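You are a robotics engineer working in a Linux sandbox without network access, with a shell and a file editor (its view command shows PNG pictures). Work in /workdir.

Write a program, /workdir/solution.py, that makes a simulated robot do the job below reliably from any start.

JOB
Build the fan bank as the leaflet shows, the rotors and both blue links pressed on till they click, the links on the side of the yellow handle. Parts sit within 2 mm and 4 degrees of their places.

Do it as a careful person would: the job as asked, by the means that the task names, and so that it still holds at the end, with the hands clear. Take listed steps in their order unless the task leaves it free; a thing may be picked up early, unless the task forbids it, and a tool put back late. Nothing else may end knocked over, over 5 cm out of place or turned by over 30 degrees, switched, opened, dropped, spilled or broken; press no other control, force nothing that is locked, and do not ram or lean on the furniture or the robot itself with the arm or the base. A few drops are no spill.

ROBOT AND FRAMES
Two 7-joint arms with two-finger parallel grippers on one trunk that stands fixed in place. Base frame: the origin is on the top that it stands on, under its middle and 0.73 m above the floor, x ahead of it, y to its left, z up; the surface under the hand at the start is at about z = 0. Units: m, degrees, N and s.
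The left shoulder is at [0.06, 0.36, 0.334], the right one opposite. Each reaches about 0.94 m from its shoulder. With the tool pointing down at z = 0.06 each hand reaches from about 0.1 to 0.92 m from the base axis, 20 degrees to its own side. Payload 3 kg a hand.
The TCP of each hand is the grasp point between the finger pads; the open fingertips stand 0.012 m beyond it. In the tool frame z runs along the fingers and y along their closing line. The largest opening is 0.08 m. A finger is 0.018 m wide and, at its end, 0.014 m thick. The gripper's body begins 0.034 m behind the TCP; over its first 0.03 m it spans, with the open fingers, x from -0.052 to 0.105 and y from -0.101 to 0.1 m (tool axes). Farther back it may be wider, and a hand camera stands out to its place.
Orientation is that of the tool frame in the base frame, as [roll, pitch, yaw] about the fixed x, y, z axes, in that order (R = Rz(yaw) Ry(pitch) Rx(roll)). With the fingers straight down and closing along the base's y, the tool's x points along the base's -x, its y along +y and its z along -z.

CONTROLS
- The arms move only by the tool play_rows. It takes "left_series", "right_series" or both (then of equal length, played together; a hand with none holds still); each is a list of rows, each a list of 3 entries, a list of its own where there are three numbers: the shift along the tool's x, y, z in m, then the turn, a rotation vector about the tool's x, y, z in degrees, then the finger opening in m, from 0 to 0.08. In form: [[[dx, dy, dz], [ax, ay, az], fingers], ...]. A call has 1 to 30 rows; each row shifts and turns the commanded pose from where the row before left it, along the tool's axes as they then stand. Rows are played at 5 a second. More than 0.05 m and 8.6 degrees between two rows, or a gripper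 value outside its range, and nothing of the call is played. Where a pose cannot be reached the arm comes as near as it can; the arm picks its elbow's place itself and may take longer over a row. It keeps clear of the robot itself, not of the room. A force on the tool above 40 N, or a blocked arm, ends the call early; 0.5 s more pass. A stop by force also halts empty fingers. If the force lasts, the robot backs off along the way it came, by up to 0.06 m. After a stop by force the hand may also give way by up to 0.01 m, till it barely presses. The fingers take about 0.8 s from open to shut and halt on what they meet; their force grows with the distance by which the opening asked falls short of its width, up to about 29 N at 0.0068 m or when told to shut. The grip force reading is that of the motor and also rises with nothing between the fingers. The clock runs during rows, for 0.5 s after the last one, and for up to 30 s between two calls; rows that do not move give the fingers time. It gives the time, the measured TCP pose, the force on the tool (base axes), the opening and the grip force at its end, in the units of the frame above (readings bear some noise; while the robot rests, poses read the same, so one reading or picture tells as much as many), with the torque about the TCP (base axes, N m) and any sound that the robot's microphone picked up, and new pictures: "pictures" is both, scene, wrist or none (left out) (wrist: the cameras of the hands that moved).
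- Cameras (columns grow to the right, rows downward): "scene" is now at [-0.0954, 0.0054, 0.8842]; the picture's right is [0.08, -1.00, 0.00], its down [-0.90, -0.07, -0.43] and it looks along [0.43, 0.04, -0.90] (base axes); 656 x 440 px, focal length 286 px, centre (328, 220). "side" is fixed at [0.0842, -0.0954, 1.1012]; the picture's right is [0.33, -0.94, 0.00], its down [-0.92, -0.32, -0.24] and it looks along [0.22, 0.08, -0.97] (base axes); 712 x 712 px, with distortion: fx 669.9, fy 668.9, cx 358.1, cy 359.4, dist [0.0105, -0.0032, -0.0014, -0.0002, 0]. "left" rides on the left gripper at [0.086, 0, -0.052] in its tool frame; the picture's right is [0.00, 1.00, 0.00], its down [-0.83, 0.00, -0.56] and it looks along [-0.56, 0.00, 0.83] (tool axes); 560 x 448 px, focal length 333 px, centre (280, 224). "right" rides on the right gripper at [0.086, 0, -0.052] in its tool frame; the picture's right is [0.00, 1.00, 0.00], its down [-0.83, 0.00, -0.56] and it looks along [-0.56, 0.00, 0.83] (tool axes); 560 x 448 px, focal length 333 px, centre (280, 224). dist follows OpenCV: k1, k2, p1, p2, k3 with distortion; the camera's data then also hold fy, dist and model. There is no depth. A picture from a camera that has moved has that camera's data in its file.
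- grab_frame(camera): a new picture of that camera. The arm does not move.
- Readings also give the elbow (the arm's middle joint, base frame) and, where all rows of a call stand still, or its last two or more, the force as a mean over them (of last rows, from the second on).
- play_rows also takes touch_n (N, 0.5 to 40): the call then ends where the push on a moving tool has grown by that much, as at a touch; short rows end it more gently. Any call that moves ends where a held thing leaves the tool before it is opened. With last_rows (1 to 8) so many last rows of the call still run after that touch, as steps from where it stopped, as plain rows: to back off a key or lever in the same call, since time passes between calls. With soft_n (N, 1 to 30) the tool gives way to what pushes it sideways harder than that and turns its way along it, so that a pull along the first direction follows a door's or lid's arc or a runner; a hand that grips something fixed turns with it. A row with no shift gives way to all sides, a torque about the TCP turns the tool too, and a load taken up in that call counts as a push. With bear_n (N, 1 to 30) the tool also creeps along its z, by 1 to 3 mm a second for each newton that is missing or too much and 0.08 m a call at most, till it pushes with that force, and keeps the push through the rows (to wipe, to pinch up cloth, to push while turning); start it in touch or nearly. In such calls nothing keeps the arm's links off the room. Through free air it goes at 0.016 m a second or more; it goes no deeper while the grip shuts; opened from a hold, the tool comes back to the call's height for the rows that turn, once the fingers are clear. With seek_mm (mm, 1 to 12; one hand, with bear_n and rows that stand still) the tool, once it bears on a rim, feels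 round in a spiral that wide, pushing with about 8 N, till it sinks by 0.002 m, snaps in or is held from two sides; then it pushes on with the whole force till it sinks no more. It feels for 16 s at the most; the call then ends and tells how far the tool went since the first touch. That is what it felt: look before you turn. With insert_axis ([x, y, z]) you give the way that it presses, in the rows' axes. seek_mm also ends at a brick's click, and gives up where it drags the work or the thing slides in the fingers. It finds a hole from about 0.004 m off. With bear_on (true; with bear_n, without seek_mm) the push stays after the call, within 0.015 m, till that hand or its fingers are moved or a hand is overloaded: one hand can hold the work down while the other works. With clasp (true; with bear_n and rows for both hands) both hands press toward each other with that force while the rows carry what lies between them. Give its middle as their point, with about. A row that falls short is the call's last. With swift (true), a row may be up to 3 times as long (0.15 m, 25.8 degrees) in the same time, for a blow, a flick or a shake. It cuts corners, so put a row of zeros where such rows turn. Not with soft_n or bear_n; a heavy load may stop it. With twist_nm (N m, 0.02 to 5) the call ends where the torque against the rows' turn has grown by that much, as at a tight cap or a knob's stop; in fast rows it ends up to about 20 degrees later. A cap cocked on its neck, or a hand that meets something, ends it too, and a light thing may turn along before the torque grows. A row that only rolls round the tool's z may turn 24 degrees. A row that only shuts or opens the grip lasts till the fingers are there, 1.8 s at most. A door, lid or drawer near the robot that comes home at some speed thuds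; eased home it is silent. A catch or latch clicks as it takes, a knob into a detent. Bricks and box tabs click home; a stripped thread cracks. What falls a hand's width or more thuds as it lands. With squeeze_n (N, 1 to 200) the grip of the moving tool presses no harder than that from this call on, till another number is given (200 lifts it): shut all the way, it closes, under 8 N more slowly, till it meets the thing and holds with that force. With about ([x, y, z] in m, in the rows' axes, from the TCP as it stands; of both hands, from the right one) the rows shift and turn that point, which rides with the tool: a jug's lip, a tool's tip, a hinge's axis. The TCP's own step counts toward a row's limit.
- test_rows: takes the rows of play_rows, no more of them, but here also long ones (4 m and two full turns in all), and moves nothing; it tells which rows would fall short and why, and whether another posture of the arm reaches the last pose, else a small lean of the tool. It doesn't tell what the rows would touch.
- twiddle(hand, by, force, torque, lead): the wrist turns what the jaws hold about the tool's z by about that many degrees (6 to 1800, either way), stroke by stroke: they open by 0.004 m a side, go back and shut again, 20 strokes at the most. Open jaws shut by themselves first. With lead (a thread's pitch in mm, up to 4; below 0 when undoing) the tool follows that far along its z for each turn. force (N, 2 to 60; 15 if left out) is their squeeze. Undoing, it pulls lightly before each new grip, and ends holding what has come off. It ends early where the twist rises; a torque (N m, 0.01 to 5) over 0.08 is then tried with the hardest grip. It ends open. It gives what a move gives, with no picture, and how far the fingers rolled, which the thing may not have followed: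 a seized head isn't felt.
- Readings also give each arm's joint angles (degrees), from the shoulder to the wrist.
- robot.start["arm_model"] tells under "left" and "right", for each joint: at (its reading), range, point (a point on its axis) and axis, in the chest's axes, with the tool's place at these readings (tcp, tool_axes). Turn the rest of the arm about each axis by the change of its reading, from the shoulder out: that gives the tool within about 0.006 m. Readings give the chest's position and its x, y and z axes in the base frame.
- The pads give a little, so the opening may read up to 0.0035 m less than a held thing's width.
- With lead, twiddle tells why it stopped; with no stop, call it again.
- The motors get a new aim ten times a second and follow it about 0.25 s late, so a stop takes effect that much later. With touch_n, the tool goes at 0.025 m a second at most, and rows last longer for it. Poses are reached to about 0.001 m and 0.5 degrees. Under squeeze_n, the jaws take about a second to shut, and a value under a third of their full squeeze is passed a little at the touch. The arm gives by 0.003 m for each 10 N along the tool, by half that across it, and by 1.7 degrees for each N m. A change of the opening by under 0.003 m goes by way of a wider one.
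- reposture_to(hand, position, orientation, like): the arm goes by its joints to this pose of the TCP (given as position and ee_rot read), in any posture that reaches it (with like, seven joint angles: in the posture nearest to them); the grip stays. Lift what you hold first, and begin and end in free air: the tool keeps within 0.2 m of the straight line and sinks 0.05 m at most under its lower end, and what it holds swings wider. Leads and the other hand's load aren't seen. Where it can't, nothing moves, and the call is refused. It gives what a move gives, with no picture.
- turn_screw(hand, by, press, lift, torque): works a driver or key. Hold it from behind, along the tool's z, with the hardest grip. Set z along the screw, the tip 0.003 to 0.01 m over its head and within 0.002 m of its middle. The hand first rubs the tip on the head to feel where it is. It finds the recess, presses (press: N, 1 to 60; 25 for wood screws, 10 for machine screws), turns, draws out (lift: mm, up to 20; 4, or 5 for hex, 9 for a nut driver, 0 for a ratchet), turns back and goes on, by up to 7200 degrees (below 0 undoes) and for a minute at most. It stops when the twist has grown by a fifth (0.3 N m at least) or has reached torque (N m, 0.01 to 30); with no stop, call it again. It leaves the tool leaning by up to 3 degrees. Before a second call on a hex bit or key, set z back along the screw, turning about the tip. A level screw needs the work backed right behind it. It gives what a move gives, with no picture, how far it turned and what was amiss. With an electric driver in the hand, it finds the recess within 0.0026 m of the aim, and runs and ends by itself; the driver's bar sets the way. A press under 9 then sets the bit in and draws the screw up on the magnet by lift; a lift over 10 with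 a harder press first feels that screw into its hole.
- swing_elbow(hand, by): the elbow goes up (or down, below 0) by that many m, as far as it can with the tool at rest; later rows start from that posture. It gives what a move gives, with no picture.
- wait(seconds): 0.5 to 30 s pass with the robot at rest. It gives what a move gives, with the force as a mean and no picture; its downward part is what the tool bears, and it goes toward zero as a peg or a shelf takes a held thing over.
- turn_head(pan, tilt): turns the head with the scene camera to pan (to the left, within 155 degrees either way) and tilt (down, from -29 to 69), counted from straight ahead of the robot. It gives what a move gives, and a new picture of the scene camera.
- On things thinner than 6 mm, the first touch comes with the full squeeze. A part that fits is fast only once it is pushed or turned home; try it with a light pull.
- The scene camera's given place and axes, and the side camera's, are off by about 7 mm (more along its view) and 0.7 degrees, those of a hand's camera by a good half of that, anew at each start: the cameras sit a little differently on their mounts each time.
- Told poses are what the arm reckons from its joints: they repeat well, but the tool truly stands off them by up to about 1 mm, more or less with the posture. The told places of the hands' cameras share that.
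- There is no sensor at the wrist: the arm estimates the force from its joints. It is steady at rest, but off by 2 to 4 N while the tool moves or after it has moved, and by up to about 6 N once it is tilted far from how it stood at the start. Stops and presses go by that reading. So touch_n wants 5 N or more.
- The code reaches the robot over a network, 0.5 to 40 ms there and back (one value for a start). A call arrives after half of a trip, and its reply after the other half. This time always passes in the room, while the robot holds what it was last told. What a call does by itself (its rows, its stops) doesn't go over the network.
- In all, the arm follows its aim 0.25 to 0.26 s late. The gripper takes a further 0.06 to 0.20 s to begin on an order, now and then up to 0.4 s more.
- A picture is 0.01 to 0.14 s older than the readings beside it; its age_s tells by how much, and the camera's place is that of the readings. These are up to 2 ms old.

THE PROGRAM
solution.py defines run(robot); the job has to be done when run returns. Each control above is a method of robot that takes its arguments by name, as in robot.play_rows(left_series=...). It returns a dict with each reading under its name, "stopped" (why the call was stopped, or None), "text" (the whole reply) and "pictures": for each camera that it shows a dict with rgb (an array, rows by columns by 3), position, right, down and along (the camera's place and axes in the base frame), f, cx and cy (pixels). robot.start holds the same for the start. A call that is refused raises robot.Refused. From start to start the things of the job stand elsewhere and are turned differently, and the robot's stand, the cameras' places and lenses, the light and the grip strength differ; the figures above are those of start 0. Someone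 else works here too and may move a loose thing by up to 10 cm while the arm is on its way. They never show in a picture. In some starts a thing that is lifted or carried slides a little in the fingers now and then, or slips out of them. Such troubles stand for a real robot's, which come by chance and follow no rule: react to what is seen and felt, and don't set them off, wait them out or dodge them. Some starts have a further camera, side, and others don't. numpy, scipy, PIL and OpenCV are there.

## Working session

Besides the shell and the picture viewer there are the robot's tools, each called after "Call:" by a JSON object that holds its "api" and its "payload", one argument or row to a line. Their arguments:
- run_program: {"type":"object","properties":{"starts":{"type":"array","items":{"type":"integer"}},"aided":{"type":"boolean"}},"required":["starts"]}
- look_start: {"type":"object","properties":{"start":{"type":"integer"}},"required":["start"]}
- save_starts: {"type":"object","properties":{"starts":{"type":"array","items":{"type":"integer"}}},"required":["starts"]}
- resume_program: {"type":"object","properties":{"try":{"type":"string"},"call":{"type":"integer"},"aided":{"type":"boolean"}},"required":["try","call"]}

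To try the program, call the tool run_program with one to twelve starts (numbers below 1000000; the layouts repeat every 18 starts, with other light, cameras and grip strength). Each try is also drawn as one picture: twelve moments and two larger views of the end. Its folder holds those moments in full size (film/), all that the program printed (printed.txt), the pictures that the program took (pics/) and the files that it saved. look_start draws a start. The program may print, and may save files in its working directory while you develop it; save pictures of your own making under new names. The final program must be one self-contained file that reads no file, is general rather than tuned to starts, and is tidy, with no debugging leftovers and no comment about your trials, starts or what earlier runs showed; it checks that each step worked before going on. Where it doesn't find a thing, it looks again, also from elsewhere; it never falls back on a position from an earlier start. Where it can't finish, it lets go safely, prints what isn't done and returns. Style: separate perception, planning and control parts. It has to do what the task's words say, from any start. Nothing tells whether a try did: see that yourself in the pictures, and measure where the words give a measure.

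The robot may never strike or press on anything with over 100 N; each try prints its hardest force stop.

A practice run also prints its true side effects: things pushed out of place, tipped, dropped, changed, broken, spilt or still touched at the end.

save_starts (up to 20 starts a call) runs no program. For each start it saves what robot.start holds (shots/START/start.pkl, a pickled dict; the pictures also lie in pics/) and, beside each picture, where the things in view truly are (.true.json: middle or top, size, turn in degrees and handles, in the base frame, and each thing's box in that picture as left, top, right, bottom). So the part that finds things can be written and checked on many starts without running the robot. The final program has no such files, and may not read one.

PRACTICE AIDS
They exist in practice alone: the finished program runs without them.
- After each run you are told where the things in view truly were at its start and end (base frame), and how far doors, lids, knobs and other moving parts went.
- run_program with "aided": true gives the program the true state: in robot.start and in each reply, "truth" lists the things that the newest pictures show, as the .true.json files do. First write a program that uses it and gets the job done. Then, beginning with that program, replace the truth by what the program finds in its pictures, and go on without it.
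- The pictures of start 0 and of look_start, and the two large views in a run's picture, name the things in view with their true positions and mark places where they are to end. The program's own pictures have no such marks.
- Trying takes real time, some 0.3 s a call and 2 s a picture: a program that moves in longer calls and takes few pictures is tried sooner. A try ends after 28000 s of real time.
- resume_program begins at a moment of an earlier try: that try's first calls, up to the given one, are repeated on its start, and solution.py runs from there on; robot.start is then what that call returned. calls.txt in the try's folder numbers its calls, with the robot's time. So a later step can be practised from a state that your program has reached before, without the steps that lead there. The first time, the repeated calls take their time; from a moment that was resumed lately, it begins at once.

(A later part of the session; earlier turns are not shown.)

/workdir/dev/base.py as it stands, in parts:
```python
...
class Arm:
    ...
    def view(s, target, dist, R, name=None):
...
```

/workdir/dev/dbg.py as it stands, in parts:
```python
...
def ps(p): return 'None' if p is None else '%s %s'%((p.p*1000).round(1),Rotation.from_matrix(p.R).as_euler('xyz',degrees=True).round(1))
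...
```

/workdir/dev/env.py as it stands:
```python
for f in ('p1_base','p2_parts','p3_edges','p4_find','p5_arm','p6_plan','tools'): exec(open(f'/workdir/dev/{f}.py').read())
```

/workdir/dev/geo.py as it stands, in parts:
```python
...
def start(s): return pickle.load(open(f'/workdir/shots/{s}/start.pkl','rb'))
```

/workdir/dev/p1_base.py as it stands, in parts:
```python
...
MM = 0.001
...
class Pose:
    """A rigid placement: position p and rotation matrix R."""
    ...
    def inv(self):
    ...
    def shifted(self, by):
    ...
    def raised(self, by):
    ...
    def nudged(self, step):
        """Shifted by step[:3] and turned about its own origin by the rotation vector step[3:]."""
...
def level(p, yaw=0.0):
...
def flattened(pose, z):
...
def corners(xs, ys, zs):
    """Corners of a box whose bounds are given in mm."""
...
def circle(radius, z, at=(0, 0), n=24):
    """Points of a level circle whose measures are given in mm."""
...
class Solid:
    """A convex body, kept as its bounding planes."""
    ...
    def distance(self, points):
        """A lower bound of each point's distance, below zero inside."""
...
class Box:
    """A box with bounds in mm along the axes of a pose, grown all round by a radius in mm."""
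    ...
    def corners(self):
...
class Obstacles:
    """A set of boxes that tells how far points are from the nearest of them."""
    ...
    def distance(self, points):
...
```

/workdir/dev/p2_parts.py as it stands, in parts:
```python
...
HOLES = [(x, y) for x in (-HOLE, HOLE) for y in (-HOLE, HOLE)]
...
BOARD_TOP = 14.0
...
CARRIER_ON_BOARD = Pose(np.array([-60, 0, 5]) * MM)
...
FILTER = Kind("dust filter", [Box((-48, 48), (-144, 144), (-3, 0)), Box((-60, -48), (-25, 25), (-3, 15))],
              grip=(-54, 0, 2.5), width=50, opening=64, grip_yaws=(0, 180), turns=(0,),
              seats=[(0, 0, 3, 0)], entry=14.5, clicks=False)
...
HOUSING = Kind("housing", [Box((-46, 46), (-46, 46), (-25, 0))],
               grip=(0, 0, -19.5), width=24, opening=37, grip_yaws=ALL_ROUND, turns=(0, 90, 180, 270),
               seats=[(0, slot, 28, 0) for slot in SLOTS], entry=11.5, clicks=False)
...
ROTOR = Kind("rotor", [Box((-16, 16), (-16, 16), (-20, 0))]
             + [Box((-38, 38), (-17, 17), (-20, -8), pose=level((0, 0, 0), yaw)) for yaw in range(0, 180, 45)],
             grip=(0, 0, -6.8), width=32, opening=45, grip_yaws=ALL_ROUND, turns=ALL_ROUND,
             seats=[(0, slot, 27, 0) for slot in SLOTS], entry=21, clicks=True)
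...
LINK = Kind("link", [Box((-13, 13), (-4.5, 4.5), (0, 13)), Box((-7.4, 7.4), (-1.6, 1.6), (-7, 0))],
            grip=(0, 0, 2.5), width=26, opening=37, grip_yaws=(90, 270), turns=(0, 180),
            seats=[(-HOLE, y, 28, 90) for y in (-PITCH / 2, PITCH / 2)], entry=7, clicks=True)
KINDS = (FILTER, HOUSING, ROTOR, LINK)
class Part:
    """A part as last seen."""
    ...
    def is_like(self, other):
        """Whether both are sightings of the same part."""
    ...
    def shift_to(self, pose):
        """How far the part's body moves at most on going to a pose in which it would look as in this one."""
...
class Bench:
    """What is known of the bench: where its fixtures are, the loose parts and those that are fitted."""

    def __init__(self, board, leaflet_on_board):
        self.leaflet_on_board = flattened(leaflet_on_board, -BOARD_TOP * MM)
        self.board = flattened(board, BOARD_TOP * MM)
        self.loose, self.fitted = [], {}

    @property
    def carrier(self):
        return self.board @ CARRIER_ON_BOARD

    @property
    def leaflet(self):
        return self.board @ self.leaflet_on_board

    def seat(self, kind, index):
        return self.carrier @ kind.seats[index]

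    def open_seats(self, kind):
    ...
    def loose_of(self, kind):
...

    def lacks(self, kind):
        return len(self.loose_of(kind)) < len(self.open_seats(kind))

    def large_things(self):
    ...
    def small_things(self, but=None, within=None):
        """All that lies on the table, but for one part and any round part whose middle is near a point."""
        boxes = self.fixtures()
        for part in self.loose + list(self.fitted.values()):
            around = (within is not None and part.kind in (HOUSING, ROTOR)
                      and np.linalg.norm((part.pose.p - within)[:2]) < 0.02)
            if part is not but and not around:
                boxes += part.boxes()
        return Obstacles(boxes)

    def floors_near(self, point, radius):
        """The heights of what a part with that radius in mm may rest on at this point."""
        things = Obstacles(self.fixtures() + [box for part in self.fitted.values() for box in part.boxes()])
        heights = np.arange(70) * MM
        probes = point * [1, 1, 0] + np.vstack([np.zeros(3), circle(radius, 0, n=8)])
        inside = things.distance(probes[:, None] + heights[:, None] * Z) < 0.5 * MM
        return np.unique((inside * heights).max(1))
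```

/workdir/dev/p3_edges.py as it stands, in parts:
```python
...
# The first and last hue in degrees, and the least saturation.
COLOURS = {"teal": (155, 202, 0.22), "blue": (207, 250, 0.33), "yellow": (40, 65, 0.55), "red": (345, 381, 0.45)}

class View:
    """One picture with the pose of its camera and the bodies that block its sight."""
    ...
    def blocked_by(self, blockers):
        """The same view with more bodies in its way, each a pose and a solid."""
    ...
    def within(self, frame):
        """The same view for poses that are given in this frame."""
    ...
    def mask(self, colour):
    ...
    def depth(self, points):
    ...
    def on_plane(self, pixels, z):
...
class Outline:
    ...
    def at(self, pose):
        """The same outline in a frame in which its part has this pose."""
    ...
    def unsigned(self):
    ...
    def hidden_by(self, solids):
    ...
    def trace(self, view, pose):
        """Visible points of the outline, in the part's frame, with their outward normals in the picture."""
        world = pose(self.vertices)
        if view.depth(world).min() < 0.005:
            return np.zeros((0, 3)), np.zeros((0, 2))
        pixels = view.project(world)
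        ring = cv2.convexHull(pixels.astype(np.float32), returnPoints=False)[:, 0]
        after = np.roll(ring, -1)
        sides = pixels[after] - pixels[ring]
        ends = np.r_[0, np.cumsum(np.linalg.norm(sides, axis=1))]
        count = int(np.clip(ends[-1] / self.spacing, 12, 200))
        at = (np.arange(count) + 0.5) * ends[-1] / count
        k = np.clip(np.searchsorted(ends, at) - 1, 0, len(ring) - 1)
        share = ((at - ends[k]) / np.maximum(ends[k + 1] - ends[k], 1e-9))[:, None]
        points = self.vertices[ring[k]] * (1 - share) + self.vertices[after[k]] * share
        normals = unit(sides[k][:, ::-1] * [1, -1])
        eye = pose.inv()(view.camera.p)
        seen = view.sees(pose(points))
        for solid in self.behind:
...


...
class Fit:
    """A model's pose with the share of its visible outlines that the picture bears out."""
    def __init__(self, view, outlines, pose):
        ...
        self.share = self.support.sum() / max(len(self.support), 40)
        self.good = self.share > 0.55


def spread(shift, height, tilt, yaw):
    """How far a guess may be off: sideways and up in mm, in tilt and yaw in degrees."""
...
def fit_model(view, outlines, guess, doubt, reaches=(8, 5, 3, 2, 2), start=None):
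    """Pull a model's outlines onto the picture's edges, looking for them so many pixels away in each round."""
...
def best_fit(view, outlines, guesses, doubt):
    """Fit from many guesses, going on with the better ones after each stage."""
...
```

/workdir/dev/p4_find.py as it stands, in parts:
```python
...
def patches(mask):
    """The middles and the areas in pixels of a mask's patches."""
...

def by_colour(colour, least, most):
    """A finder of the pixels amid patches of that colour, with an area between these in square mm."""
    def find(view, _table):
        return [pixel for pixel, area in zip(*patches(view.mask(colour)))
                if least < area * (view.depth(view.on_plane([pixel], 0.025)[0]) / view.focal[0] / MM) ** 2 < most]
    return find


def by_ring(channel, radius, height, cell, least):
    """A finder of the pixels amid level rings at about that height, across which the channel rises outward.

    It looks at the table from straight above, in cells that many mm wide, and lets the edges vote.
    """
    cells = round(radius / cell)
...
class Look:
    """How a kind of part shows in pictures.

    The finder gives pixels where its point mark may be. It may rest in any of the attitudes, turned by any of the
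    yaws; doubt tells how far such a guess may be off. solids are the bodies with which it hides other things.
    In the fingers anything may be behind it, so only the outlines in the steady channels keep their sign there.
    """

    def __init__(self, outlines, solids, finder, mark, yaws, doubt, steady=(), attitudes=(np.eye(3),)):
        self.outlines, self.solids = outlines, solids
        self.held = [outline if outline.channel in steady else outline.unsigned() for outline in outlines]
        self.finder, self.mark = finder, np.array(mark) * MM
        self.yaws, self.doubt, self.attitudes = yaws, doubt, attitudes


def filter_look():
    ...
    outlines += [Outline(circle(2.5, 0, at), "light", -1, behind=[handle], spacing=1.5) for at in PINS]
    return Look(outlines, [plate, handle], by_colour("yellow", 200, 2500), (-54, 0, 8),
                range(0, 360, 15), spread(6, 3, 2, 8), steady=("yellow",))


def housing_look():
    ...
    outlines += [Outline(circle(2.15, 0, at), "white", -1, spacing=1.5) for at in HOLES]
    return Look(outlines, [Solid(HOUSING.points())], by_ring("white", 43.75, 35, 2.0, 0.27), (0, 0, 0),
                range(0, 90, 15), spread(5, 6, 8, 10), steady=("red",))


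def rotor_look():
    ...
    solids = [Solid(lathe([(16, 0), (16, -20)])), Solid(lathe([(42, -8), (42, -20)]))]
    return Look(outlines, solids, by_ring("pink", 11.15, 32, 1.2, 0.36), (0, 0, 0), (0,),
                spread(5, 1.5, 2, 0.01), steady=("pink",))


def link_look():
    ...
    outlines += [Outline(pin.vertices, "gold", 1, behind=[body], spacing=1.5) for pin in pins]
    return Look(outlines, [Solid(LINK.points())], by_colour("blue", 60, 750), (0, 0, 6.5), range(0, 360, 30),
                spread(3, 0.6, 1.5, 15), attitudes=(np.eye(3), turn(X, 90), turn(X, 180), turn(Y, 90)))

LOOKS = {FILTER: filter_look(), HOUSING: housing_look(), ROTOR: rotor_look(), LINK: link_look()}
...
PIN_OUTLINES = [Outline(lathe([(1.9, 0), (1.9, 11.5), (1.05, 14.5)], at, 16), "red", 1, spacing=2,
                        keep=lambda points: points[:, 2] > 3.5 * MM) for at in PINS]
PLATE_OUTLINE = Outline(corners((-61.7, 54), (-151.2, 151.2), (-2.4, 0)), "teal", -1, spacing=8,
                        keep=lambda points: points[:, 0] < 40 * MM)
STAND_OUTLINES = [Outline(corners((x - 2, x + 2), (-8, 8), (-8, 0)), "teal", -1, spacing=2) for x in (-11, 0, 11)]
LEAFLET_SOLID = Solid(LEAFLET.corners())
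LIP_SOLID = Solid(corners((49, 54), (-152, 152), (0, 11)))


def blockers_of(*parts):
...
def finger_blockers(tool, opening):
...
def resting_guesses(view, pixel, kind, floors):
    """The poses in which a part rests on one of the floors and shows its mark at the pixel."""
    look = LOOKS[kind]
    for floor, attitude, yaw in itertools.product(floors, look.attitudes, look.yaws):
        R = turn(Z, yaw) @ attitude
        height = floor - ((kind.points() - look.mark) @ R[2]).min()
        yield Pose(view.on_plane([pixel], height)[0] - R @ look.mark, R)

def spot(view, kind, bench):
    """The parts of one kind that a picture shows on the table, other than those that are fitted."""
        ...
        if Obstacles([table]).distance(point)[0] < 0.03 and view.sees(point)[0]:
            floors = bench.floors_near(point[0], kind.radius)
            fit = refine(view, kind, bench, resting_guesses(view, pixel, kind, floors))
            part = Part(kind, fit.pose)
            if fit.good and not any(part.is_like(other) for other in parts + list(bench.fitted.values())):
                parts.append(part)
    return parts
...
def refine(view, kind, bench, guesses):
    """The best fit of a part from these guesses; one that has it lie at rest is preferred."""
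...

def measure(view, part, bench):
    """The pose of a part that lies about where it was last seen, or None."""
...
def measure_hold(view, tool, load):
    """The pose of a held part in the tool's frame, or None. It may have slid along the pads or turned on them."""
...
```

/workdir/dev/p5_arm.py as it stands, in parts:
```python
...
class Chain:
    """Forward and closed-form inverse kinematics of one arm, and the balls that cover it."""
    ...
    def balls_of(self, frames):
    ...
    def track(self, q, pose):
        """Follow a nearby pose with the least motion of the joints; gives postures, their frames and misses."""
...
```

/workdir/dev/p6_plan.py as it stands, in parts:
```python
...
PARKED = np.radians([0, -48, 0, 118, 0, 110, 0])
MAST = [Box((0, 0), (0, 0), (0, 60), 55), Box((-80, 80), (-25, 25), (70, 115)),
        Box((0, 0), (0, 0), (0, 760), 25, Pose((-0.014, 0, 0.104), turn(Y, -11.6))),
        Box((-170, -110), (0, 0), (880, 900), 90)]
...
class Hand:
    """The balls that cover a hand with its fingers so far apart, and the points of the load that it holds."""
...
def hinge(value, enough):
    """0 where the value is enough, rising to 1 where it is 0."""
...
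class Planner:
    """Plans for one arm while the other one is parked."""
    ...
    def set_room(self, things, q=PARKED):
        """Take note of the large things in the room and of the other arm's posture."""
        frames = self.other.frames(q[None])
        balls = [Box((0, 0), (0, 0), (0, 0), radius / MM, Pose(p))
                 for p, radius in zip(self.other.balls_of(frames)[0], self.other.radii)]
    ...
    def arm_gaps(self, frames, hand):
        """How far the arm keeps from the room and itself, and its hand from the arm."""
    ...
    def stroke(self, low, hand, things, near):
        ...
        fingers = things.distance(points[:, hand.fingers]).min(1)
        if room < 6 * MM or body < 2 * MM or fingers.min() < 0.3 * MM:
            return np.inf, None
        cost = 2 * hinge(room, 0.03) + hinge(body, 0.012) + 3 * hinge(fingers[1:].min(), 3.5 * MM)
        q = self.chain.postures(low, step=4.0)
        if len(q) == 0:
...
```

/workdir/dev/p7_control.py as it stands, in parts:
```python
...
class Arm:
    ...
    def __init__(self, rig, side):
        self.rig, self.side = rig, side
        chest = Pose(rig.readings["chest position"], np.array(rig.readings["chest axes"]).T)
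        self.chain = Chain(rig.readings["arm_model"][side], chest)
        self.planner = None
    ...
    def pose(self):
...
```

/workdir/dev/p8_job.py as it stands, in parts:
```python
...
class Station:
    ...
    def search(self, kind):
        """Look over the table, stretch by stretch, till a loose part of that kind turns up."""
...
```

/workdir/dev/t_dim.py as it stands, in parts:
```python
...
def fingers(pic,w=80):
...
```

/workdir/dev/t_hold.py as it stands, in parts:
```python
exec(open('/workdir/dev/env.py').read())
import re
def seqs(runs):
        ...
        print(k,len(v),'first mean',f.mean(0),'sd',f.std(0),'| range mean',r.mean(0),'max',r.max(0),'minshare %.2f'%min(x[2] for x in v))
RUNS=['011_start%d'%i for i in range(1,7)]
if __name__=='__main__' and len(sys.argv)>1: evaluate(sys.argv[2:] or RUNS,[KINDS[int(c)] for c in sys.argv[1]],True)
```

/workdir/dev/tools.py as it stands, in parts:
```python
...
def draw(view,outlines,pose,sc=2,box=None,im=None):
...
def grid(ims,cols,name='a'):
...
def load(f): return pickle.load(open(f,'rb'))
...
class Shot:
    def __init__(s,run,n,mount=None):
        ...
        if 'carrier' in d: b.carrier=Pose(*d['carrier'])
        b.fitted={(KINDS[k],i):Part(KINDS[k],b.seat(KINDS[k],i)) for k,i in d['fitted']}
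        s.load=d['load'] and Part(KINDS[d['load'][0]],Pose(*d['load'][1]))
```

```bash
cd /workdir && cat > dev/t_x.py <<'E'
exec(open('/workdir/dev/env.py').read())
LOOKS[LINK].held=[LOOKS[LINK].outlines[0]]+LOOKS[LINK].held[1:]
ims=[]
for R,n in ((1,87),(2,75),(4,80),(4,81),(6,95),(6,96),(6,140),(6,70),(6,71),(5,65),(6,64),(6,65)):
    s=Shot('011_start%d'%R,n); v=View(s.d,s.tool@s.mount,finger_blockers(s.tool,s.w+0.0056))
    h=measure_hold(v,s.tool,s.load) or s.load.pose
    im=draw(v,LOOKS[LINK].held,s.tool@h,3,(480,400)); cv2.putText(im,'%d:%d %.2f'%(R,n,Fit(v,LOOKS[LINK].held,s.tool@h).share),(5,20),0,0.6,(0,0,255),2); ims.append(im)
grid(ims,4)
E
python dev/t_x.py
```

```text
(no output)
```

View /workdir/v/a.png

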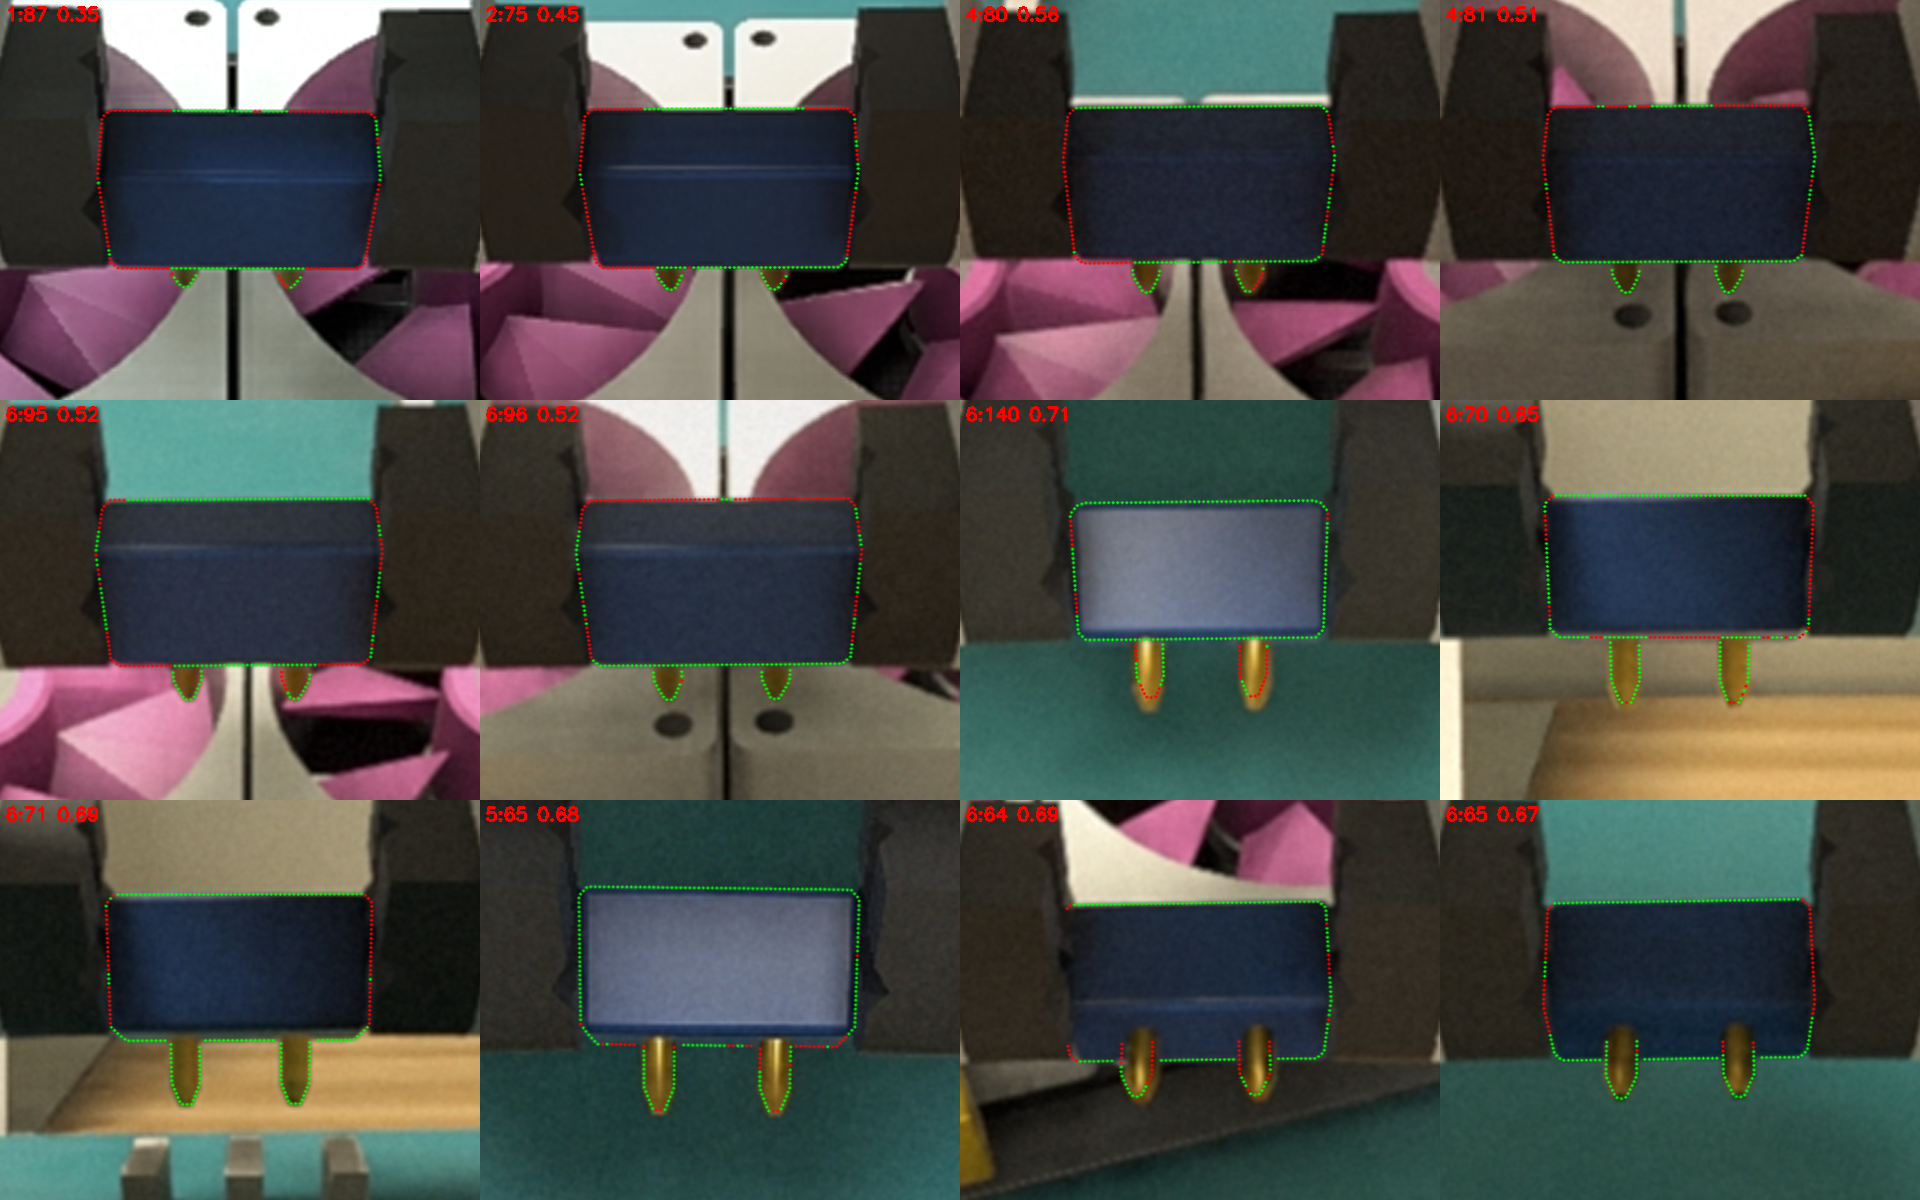

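```bash
cd /workdir && cat > dev/t_x.py <<'E'
exec(open('/workdir/dev/t_hold.py').read())
res={}
for R,ns in seqs(RUNS):
    if len(ns)<3 or (R=='011_start3' and ns[0]>100): continue
    s=Shot(R,ns[2]); k=s.load.kind
    if k is FILTER:
        v=View(s.d,s.tool@s.mount,finger_blockers(s.tool,s.w+0.0056)); h=fit_model(v.within(s.tool),LOOKS[k].held,s.load.pose,spread(1,1,1,1)).pose
    else: h=s.load.pose
    c={FILTER:(-54,0,8),HOUSING:(0,0,-16),ROTOR:(0,0,-3),LINK:(0,0,6.5)}[k]
    res.setdefault((R[-1],s.d['side']),[]).append('%s%.2f'%(k.name[0],h(np.array(c)*MM)[1]*1000))
for k,v in res.items(): print(k,' '.join(v))
E
python dev/t_x.py
```

```text
('1', 'left') d0.61 h0.01 h-0.03 r-0.01 l-0.02
('1', 'right') h-0.03 r-0.12 r0.05 l-0.04 l-0.12
('2', 'left') d0.55 h-0.11 r-0.14 r-0.15 r-0.14 l1.47 l-0.17
('2', 'right') h-0.13 h-0.15 l-0.23
('3', 'right') d0.02 d0.60 h-0.05 h0.01
('4', 'left') d0.16 h0.02 h0.08 r0.07 l0.06
('4', 'right') h-0.15 r-0.19 r-0.16 l-0.14 l0.75 l-0.05
('5', 'left') d-0.04 h-0.15 h-0.08 r-0.04 l-0.16 l-0.12 l-0.10 l-0.11 l-0.10 l-0.07
('5', 'right') h-0.03 r-0.05 r-0.00
('6', 'left') d0.74 r-0.01 r0.12 l0.05 l0.13 l-0.01 l0.06 l-0.02
('6', 'right') h0.04 h0.06 h0.06 r0.02 l-0.03 l-0.15
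```

```bash
cd /workdir && cat > dev/t_x.py <<'E'
exec(open('/workdir/dev/env.py').read())
ims=[]
for R,n in ((6,125),(6,116),(6,119),(6,118),(5,75),(3,12)):
    s=Shot('011_start%d'%R,n); im=s.view.rgb[::-1,::-1,::-1].copy(); cv2.putText(im,'%d:%d'%(R,n),(5,20),0,0.6,(0,0,255),2); ims.append(im)
    if n==125:
        v=s.view; print(patches(v.mask('blue')))
        for px in LOOKS[LINK].finder(v,None):
            f=refine(v,LINK,s.bench,resting_guesses(v,px,LINK,[.014])); print(px,ps(f.pose),f.share)
grid(ims,3)
st=load('/workdir/shots/6/start.pkl'); chest=Pose(st['chest position'],np.array(st['chest axes']).T)
L,Rr=[Chain(st['arm_model'][k],chest) for k in ('left','right')]
s=Shot('011_start6',118); P=Planner(L,Rr); P.set_room(s.bench.large_things())
q=s.d['q'][None]
for dz in (0,-0.03,-0.05):
    q,fr,_=L.track(q,s.tool.raised(dz)); b=L.balls_of(fr)[0]
    d=P.room.distance(b)-L.radii; m=Obstacles(MAST).distance(b)-L.radii
    print(np.degrees(q).round(),'gap',P.arm_gaps(fr,Hand(.037)),'room',d.min(),L.link_of[d.argmin()],b[d.argmin()],'mast',m.min(),L.link_of[m.argmin()])
print(ps(Rr.pose(PARKED)))
E
python dev/t_x.py; grep -n "^69[3-5]" runs/011_start6/calls.txt | cut -c1-300
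```

```text
(array([[285.55, 223.26],
       [284.  , 196.  ],
       [285.  , 197.  ],
       [286.67, 198.33],
       [291.  , 202.  ],
       [293.  , 203.5 ],
       [297.  , 207.  ],
       [299.5 , 209.  ],
       [303.  , 212.  ],
       [304.  , 213.  ],
       [306.  , 214.5 ],
       [310.  , 218.  ],
       [311.  , 219.  ],
       [313.  , 220.5 ],
       [317.  , 224.  ],
       [318.67, 225.33],
       [320.  , 228.  ],
       [319.  , 230.  ]]), array([246,   1,   1,   3,   1,   4,   1,   6,   1,   1,   4,   1,   1,   4,   1,   3,   3,   1], dtype=int32))
[[ 69.  71.  12.  48. -65.  63. -76.]] gap [0.02] room 0.023911988543859473 4 [ 0.19 -0.3   0.2 ] mast 0.08495180075590625 2
[[ 70.  76.  12.  43. -65.  63. -76.]] gap [0.02] room 0.022091647533992613 4 [ 0.19 -0.3   0.17] mast 0.07727091054202206 2
[[ 71.  80.  12.  39. -65.  63. -77.]] gap [0.02] room 0.023481279155825117 4 [ 0.19 -0.3   0.15] mast 0.07020243640023274 2
[ 301.  -359.8  608.5] [ 180.   -0. -180.]
693:693 792.5 s play_rows
694:694 793.8 s play_rows
695:695 794.5 s play_rows
```

View /workdir/v/a.png

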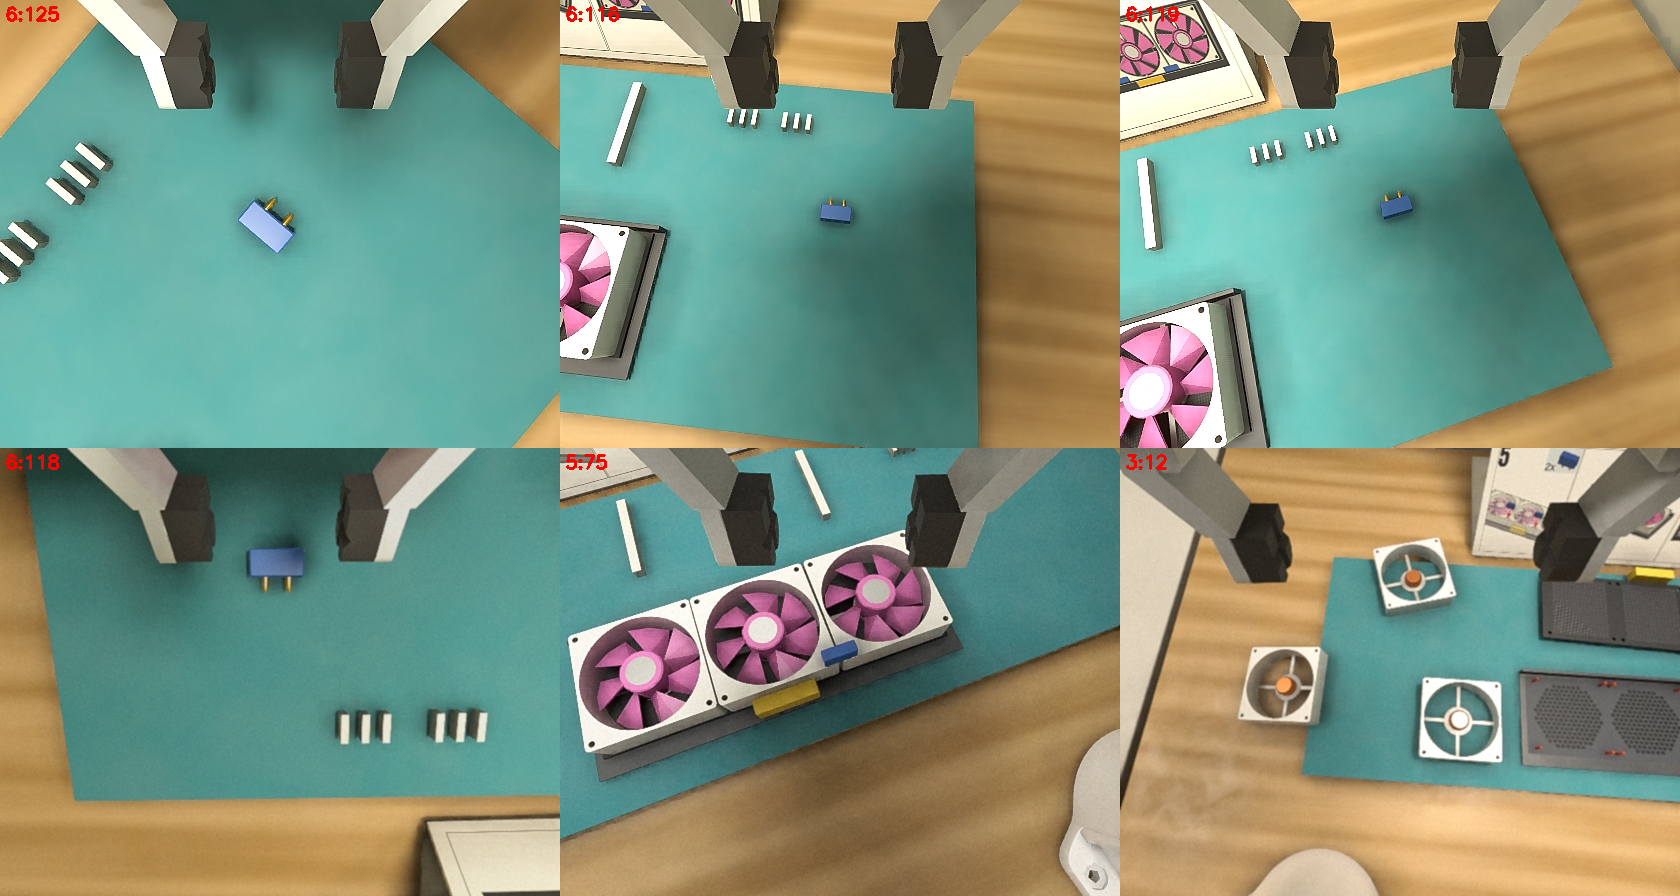

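```bash
cd /workdir && cp -r dev dev_bak_011 && python - <<'E'
import re
def sub(f,a,b,n=1):
    s=open('dev/'+f).read(); assert s.count(a)>=1,(f,a); 
    if n==1: assert s.count(a)==1,(f,a,s.count(a))
    open('dev/'+f,'w').write(s.replace(a,b))
# ---- bench
sub('p2_parts.py','''    """What is known of the bench: where its fixtures are, the loose parts and those that are fitted."""

    def __init__(self, board, leaflet_on_board):
        self.leaflet_on_board = flattened(leaflet_on_board, -BOARD_TOP * MM)
        self.board = flattened(board, BOARD_TOP * MM)
        self.loose, self.fitted = [], {}

    @property
    def carrier(self):
        return self.board @ CARRIER_ON_BOARD
''','''    """What is known of the bench: where its fixtures and the loose parts are, and which seats are filled."""

    def __init__(self, board, leaflet_on_board):
        self.leaflet_on_board = flattened(leaflet_on_board, -BOARD_TOP * MM)
        self.board = flattened(board, BOARD_TOP * MM)
        self.carrier = self.board @ CARRIER_ON_BOARD
        self.loose = []
        self.fitted = []             # the kind and the index of each filled seat

    def note_carrier(self, pose):
        self.carrier = flattened(pose, self.carrier.p[2])
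''')
sub('p2_parts.py','''    def lacks(self, kind):
        return len(self.loose_of(kind)) < len(self.open_seats(kind))
''','''    def fitted_parts(self):
        return [Part(kind, self.seat(kind, index)) for kind, index in self.fitted]
''')
sub('p2_parts.py','self.loose + list(self.fitted.values())','self.loose + self.fitted_parts()')
sub('p2_parts.py','for part in self.fitted.values() for box','for part in self.fitted_parts() for box')
# ---- edges
sub('p3_edges.py','''COLOURS = {"teal": (155, 202, 0.22), "blue": (207, 250, 0.33), "yellow": (40, 65, 0.55), "red": (345, 381, 0.45)}''',
'''COLOURS = {"teal": (155, 202, 0.22), "blue": (207, 250, 0.33), "pale blue": (209, 250, 0.13),
           "yellow": (40, 65, 0.55), "pale yellow": (43, 65, 0.33), "red": (345, 381, 0.45)}

GOOD_SHARE = 0.55                # of a model's visible outlines that a picture must bear out
WEAK_SHARE = 0.35                # is enough for a thing that has just been seen there''')
sub('p3_edges.py','self.good = self.share > 0.55','self.good = self.share > GOOD_SHARE')
sub('p3_edges.py','12, 200))','12, 300))')
# ---- find
sub('p4_find.py','''def by_colour(colour, least, most):
    """A finder of the pixels amid patches of that colour, with an area between these in square mm."""
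    def find(view, _table):
        return [pixel for pixel, area in zip(*patches(view.mask(colour)))
                if least < area * (view.depth(view.on_plane([pixel], 0.025)[0]) / view.focal[0] / MM) ** 2 < most]
    return find
''','''def by_colour(colour, least, most):
    """A finder of the pixels amid patches of that colour, full or pale, with an area between these in square mm."""
    def find(view, _table):
        found = []
        for shade in (colour, "pale " + colour):
            pixels, areas = patches(view.mask(shade))
            for pixel, area in zip(pixels[areas > 15], areas[areas > 15]):
                scale = view.depth(view.on_plane([pixel], 0.025)[0]) / view.focal[0] / MM
                if least < area * scale ** 2 < most and all(np.hypot(*(pixel - p)) * scale > 4 for p in found):
                    found.append(pixel)
        return found[:8]
    return find
''')
sub('p4_find.py','''    yaws; doubt tells how far such a guess may be off. solids are the bodies with which it hides other things.
    In the fingers anything may be behind it, so only the outlines in the steady channels keep their sign there.
    """

    def __init__(self, outlines, solids, finder, mark, yaws, doubt, steady=(), attitudes=(np.eye(3),)):
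        self.outlines, self.solids = outlines, solids
        self.held = [outline if outline.channel in steady else outline.unsigned() for outline in outlines]
''','''    yaws; doubt tells how far such a guess may be off. solids are the bodies with which it hides other things.
    held are its outlines about the point where it is gripped. In the fingers anything may be behind it, so only
    those in the steady channels keep their sign there.
    """

    def __init__(self, kind, outlines, solids, finder, mark, yaws, doubt, steady=(), attitudes=(np.eye(3),)):
        self.outlines, self.solids, self.pivot = outlines, solids, Pose(np.array(kind.grip) * MM)
        self.held = [(outline if outline.channel in steady else outline.unsigned()).at(self.pivot.inv())
                     for outline in outlines]
''')
sub('p4_find.py','Look(outlines, [plate, handle]','Look(FILTER, outlines, [plate, handle]')
sub('p4_find.py','Look(outlines, [Solid(HOUSING','Look(HOUSING, outlines, [Solid(HOUSING')
sub('p4_find.py','Look(outlines, solids, by_ring','Look(ROTOR, outlines, solids, by_ring')
sub('p4_find.py','Look(outlines, [Solid(LINK','Look(LINK, outlines, [Solid(LINK')
sub('p4_find.py','''LIP_SOLID = Solid(corners((49, 54), (-152, 152), (0, 11)))
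''','''LIP_SOLID = Solid(corners((49, 54), (-152, 152), (0, 11)))
SOCKET_SOLID = Solid(corners((-9, 9), (-2.5, 2.5), (-9, -1.2)))      # hides the pins of a link in its seat
''')
sub('p4_find.py','''            floors = bench.floors_near(point[0], kind.radius)
            fit = refine(view, kind, bench, resting_guesses(view, pixel, kind, floors))
            part = Part(kind, fit.pose)
            if fit.good and not any(part.is_like(other) for other in parts + list(bench.fitted.values())):
''','''            guesses = list(resting_guesses(view, pixel, kind, bench.floors_near(point[0], kind.radius)))
            fit = refine(view, kind, bench, guesses + seated_guesses(view, pixel, kind, bench))
            part = Part(kind, fit.pose)
            if fit.good and not any(part.is_like(other) for other in parts + bench.fitted_parts()):
''')
sub('p4_find.py','''def spot(view, kind, bench):''','''def seated_guesses(view, pixel, kind, bench):
    """The poses in which a part is in a seat, wholly or partly, and shows its mark near the pixel."""
    poses = [bench.seat(kind, index).raised(share * kind.entry)
             for index in range(len(kind.seats)) for share in (0, 0.25, 0.5)]
    marks = [pose(LOOKS[kind].mark) for pose in poses]
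    return [pose for pose, mark in zip(poses, marks) if np.linalg.norm(view.on_plane([pixel], mark[2]) - mark) < 0.01]


def spot(view, kind, bench):''')
sub('p4_find.py','''    look = LOOKS[kind]
    free = best_fit(''','''    look = LOOKS[kind]
    if kind is LINK and not bench.open_seats(HOUSING):
        view = view.blocked_by([(bench.carrier @ seat, SOCKET_SOLID) for seat in LINK.seats])
    free = best_fit(''')
s=open('dev/p4_find.py').read()
s=s[:s.index('def measure(view, part, bench):')]+'''def measure(view, part, bench, least=GOOD_SHARE):
    """The pose of a part that lies about where it was last seen, or None."""
    fit = refine(view, part.kind, bench, [part.pose] + [part.pose.shifted(shift) for shift in circle(4, 0, n=6)])
    return fit.pose if fit.share > least else None


def measure_hold(view, tool, load):
    """The pose of a held part in the tool's frame, or None. It may have slid along the pads or turned on them."""
    look = LOOKS[load.kind]
    view, guess = view.within(tool), load.pose @ look.pivot
    doubt = np.r_[np.array([0.5, 0.1, 0.5]) * MM, np.radians([0.6, 1.2, 0.6])]
    fit = fit_model(view, look.held, guess, doubt, (10, 6, 5, 3, 3, 2, 2))
    if fit.share < 0.65:
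        slides = [guess.nudged(np.r_[x * MM, 0, z * MM, np.radians(angle) * Y])
                  for x in (-4, 0, 4) for z in (-2, 1.5, 5) for angle in (-16, -8, 0, 8, 16)]
        slid = best_fit(view, look.held, slides, doubt * [4, 1, 4, 1, 3, 1])
        if slid.share > fit.share + 0.15 and slid.support.sum() > fit.support.sum():
            fit = slid
    return fit.pose @ look.pivot.inv() if fit.good else None


def carrier_outlines(fitted):
    """The outlines of the carrier's plate, its free pins and the housings on it, with these seats filled."""
    bodies = {key: [Solid(key[0].seats[key[1]](solid.vertices)) for solid in LOOKS[key[0]].solids] for key in fitted}

    def others(*but):
        return [LIP_SOLID] + [solid for key, solids in bodies.items() if key not in but for solid in solids]

    outlines = [PLATE_OUTLINE.hidden_by(others()[1:])]
    outlines += [pin.hidden_by(others((FILTER, 0))) for k, pin in enumerate(PIN_OUTLINES)
                 if (HOUSING, k // len(HOLES)) not in fitted]
    outlines += [outline.at(HOUSING.seats[index]).hidden_by(others((HOUSING, index), (FILTER, 0)))
                 for kind, index in fitted if kind is HOUSING for outline in LOOKS[HOUSING].outlines]
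    return outlines


def measure_carrier(view, fitted, guess, doubt):
    """The carrier's pose where it is about as guessed, or None where too little of it shows."""
    fit = fit_model(view, carrier_outlines(fitted), guess, doubt, (6, 4, 3, 2, 2))
    return fit.pose if fit.good else None


def find_carrier(view, fitted, guess):
    """The carrier's pose, though it may have been shifted by some centimetres, or None."""
    outlines, doubt = carrier_outlines(fitted), spread(4, 1, 0.3, 2)
    fit = fit_model(view, outlines, guess, doubt, (6, 4, 3, 2, 2))
    if fit.share < 0.7:
        steps = np.arange(-112, 113, 14) * MM
        guesses = [guess @ level((x, y, 0), yaw) for x in steps for y in steps for yaw in (-12, 0, 12)]
        plates = [fit_model(view, [PLATE_OUTLINE], guess, spread(10, 0.1, 0.1, 8), (14, 6)) for guess in guesses]
        plates = [plate.pose for plate in sorted(plates, key=lambda plate: -plate.support.sum())[:12]]
        nearby = [guess.shifted(shift) for radius in (5, 10) for shift in circle(radius, 0, n=radius + 1)]
        fit = max(fit, best_fit(view, outlines, plates + nearby, doubt), key=lambda one: one.good * one.support.sum())
    return fit.pose if fit.good else None


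def measure_stand(view, guess, doubt):
    fit = fit_model(view, STAND_OUTLINES, guess, doubt, (6, 4, 3, 2, 2))
    return fit.pose if fit.good else None


def is_seated(view, bench, kind, index, carrier):
    """Whether a picture shows a part of that kind in its seat on the carrier, which is about where it is said."""
    fitted = [key for key in bench.fitted if key != (kind, index)]
    carrier = measure_carrier(view, fitted + [(kind, index)], carrier, spread(1, 0.7, 0.2, 0.4)) or carrier
    over = [Part(other, carrier @ other.seats[k]) for other, k in fitted if KINDS.index(other) >= KINDS.index(kind)]
    seated = Part(kind, carrier @ kind.seats[index])
    pose = measure(view.blocked_by(blockers_of(*over)), seated, bench)
    return pose is not None and seated.shift_to(pose) < 2.2 * MM
'''
open('dev/p4_find.py','w').write(s)
# ---- plan
sub('p6_plan.py','balls = [Box((0, 0), (0, 0), (0, 0), radius / MM, Pose(p))','balls = [Box((0, 0), (0, 0), (0, 0), radius / MM + 12, Pose(p))')
sub('p6_plan.py','''        if room < 6 * MM or body < 2 * MM or fingers.min() < 0.3 * MM:
            return np.inf, None
        cost = 2 * hinge(room, 0.03) + hinge(body, 0.012) + 3 * hinge(fingers[1:].min(), 3.5 * MM)
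''','''        if room < 6 * MM or body < 2 * MM or fingers[1:].min() < 0.3 * MM or fingers[0] < -1.5 * MM:
            return np.inf, None
        cost = 2 * hinge(room, 0.03) + hinge(body, 0.012) + 3 * hinge(fingers[1:].min(), 3.5 * MM)
        cost += 2 * (fingers[0] < 0.3 * MM)
''')
sub('tools.py','''b.fitted={(KINDS[k],i):Part(KINDS[k],b.seat(KINDS[k],i)) for k,i in d['fitted']}''','''b.fitted=[(KINDS[k],i) for k,i in d['fitted']]''')
E
cat > dev/t_x.py <<'E'
exec(open('/workdir/dev/env.py').read())
import re
_r=refine
class D: pass
def refine(*a): D.f=f=_r(*a); return f
for R in ['011_start%d'%i for i in (1,2,4,5,6)]:
    last=None
    for l in open('/workdir/runs/%s/printed.txt'%R):
        m=re.search(r' v(\d+) ',l)
        if m: last=int(m.group(1))
        m=re.search(r'SEATED link (\d)',l)
        if m:
            s=Shot(R,last); i=int(m.group(1)); ok=is_seated(s.view,s.bench,LINK,i,s.bench.carrier)
            print(R,last,i,'was','NOT' in l and 'NOT' or 'ok','now',ok,'%.2f'%D.f.share,ps(D.f.pose))
for R,n in (('011_start5',75),('011_start6',79),('011_start6',125)):
    s=Shot(R,n); print(R,n,[ps(p.pose) for p in spot(s.view,LINK,s.bench)])
E
python dev/t_x.py
```

```text
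011_start1 62 0 was ok now True 0.94 [ 208.7 -212.2   46.8] [ 0.   0.  90.6]
011_start1 89 1 was ok now True 0.83 [ 208.6 -118.2   47. ] [ 0.   0.  90.1]
011_start1 90 0 was NOT now False 0.54 [ 208.8 -211.7   47. ] [ 0.  0. 90.]
011_start1 90 1 was ok now True 0.60 [ 207.1 -117.9   46.8] [ 5.  -0.1 91.3]
011_start1 91 0 was ok now True 0.96 [ 208.6 -212.1   47. ] [ 0.  -0.  90.2]
011_start2 77 0 was ok now True 0.84 [ 208.6 -112.1   46.9] [ 0.   0.  90.3]
011_start2 84 1 was ok now True 0.95 [207.5 -17.   46.8] [ 0.  -0.  89.8]
011_start2 85 0 was ok now True 0.78 [ 206.6 -111.6   47. ] [ 3.7 -0.  90.4]
011_start2 85 1 was ok now True 0.75 [206.4 -16.1  46.9] [ 4.5  0.  90.1]
011_start4 69 0 was ok now True 0.86 [ 258.1 -162.    46.9] [-0.   0.  89.8]
011_start4 82 1 was ok now True 0.74 [257.6 -68.3  46.9] [ 0.   0.  90.2]
011_start4 83 0 was ok now True 0.72 [ 257.5 -162.1   46.9] [ 3.7  0.4 89.7]
011_start4 83 1 was ok now True 0.76 [257.2 -68.6  46.7] [ 4.   0.3 90.6]
011_start5 74 0 was NOT now True 0.65 [ 259.5 -162.    46.9] [-0.  -0.  89.3]
011_start5 93 0 was NOT now True 0.64 [ 259.1 -161.7   46.8] [-0.   0.  90.2]
011_start5 98 0 was ok now True 0.86 [ 258.4 -161.5   47. ] [ 0.  -0.  89.9]
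011_start5 116 1 was ok now True 0.76 [258.4 -67.7  46.9] [ 0.   0.  90.5]
011_start5 117 0 was NOT now False 0.52 [ 258.1 -161.3   47. ] [ 0.  -0.  90.2]
011_start5 117 1 was NOT now False 0.53 [258.2 -67.7  47. ] [ 0.   0.  89.9]
011_start5 118 0 was ok now True 0.96 [ 258.  -161.8   47. ] [ 0. -0. 90.]
011_start5 118 1 was ok now True 0.94 [258.1 -67.5  47. ] [ 0.   0.  90.4]
011_start6 78 0 was NOT now False 0.50 [ 258.1 -161.5   47. ] [-0. -0. 89.]
011_start6 97 0 was ok now True 0.65 [ 257.4 -161.6   47. ] [ 0.  0. 88.]
011_start6 149 1 was ok now True 0.81 [258.2 -67.2  47. ] [ 0.  -0.  89.1]
011_start6 150 0 was ok now True 0.73 [ 255.9 -161.3   46.8] [ 4.5 -0.2 88.7]
011_start6 150 1 was ok now True 0.68 [256.9 -67.7  46.6] [ 3.8  0.2 89.8]
011_start5 75 ['[ 258.9 -162.3   47. ] [-0.   0.  90.2]']
011_start6 79 ['[ 258.4 -161.7   47. ] [-0.  -0.  91.3]']
011_start6 125 ['[ 378.3 -405.4   18.5] [ 90.   -0.  179.4]']
```

```bash
cd /workdir && cat > dev/t_x.py <<'E'
exec(open('/workdir/dev/env.py').read())
ims=[]
for R,n,i in ((1,90,0),(2,85,0),(5,117,0),(6,78,0),(5,74,0),(6,150,0),(5,118,0),(6,97,0)):
    s=Shot('011_start%d'%R,n); b=s.bench; c=measure_carrier(s.view,b.fitted,b.carrier,spread(1,.7,.2,.4)) or b.carrier
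    v=s.view.blocked_by([(b.carrier @ seat, SOCKET_SOLID) for seat in LINK.seats]); p=c@LINK.seats[i]
    f=fit_model(v,LOOKS[LINK].outlines,p,spread(1,.3,.2,1),(3,2,2))
    im=draw(v,LOOKS[LINK].outlines,f.pose,5,(480,400)); cv2.putText(im,'%d:%d %.2f'%(R,n,f.share),(5,20),0,0.6,(0,0,255),2); ims.append(im)
grid(ims,4)
E
python dev/t_x.py
```

```text
(no output)
```

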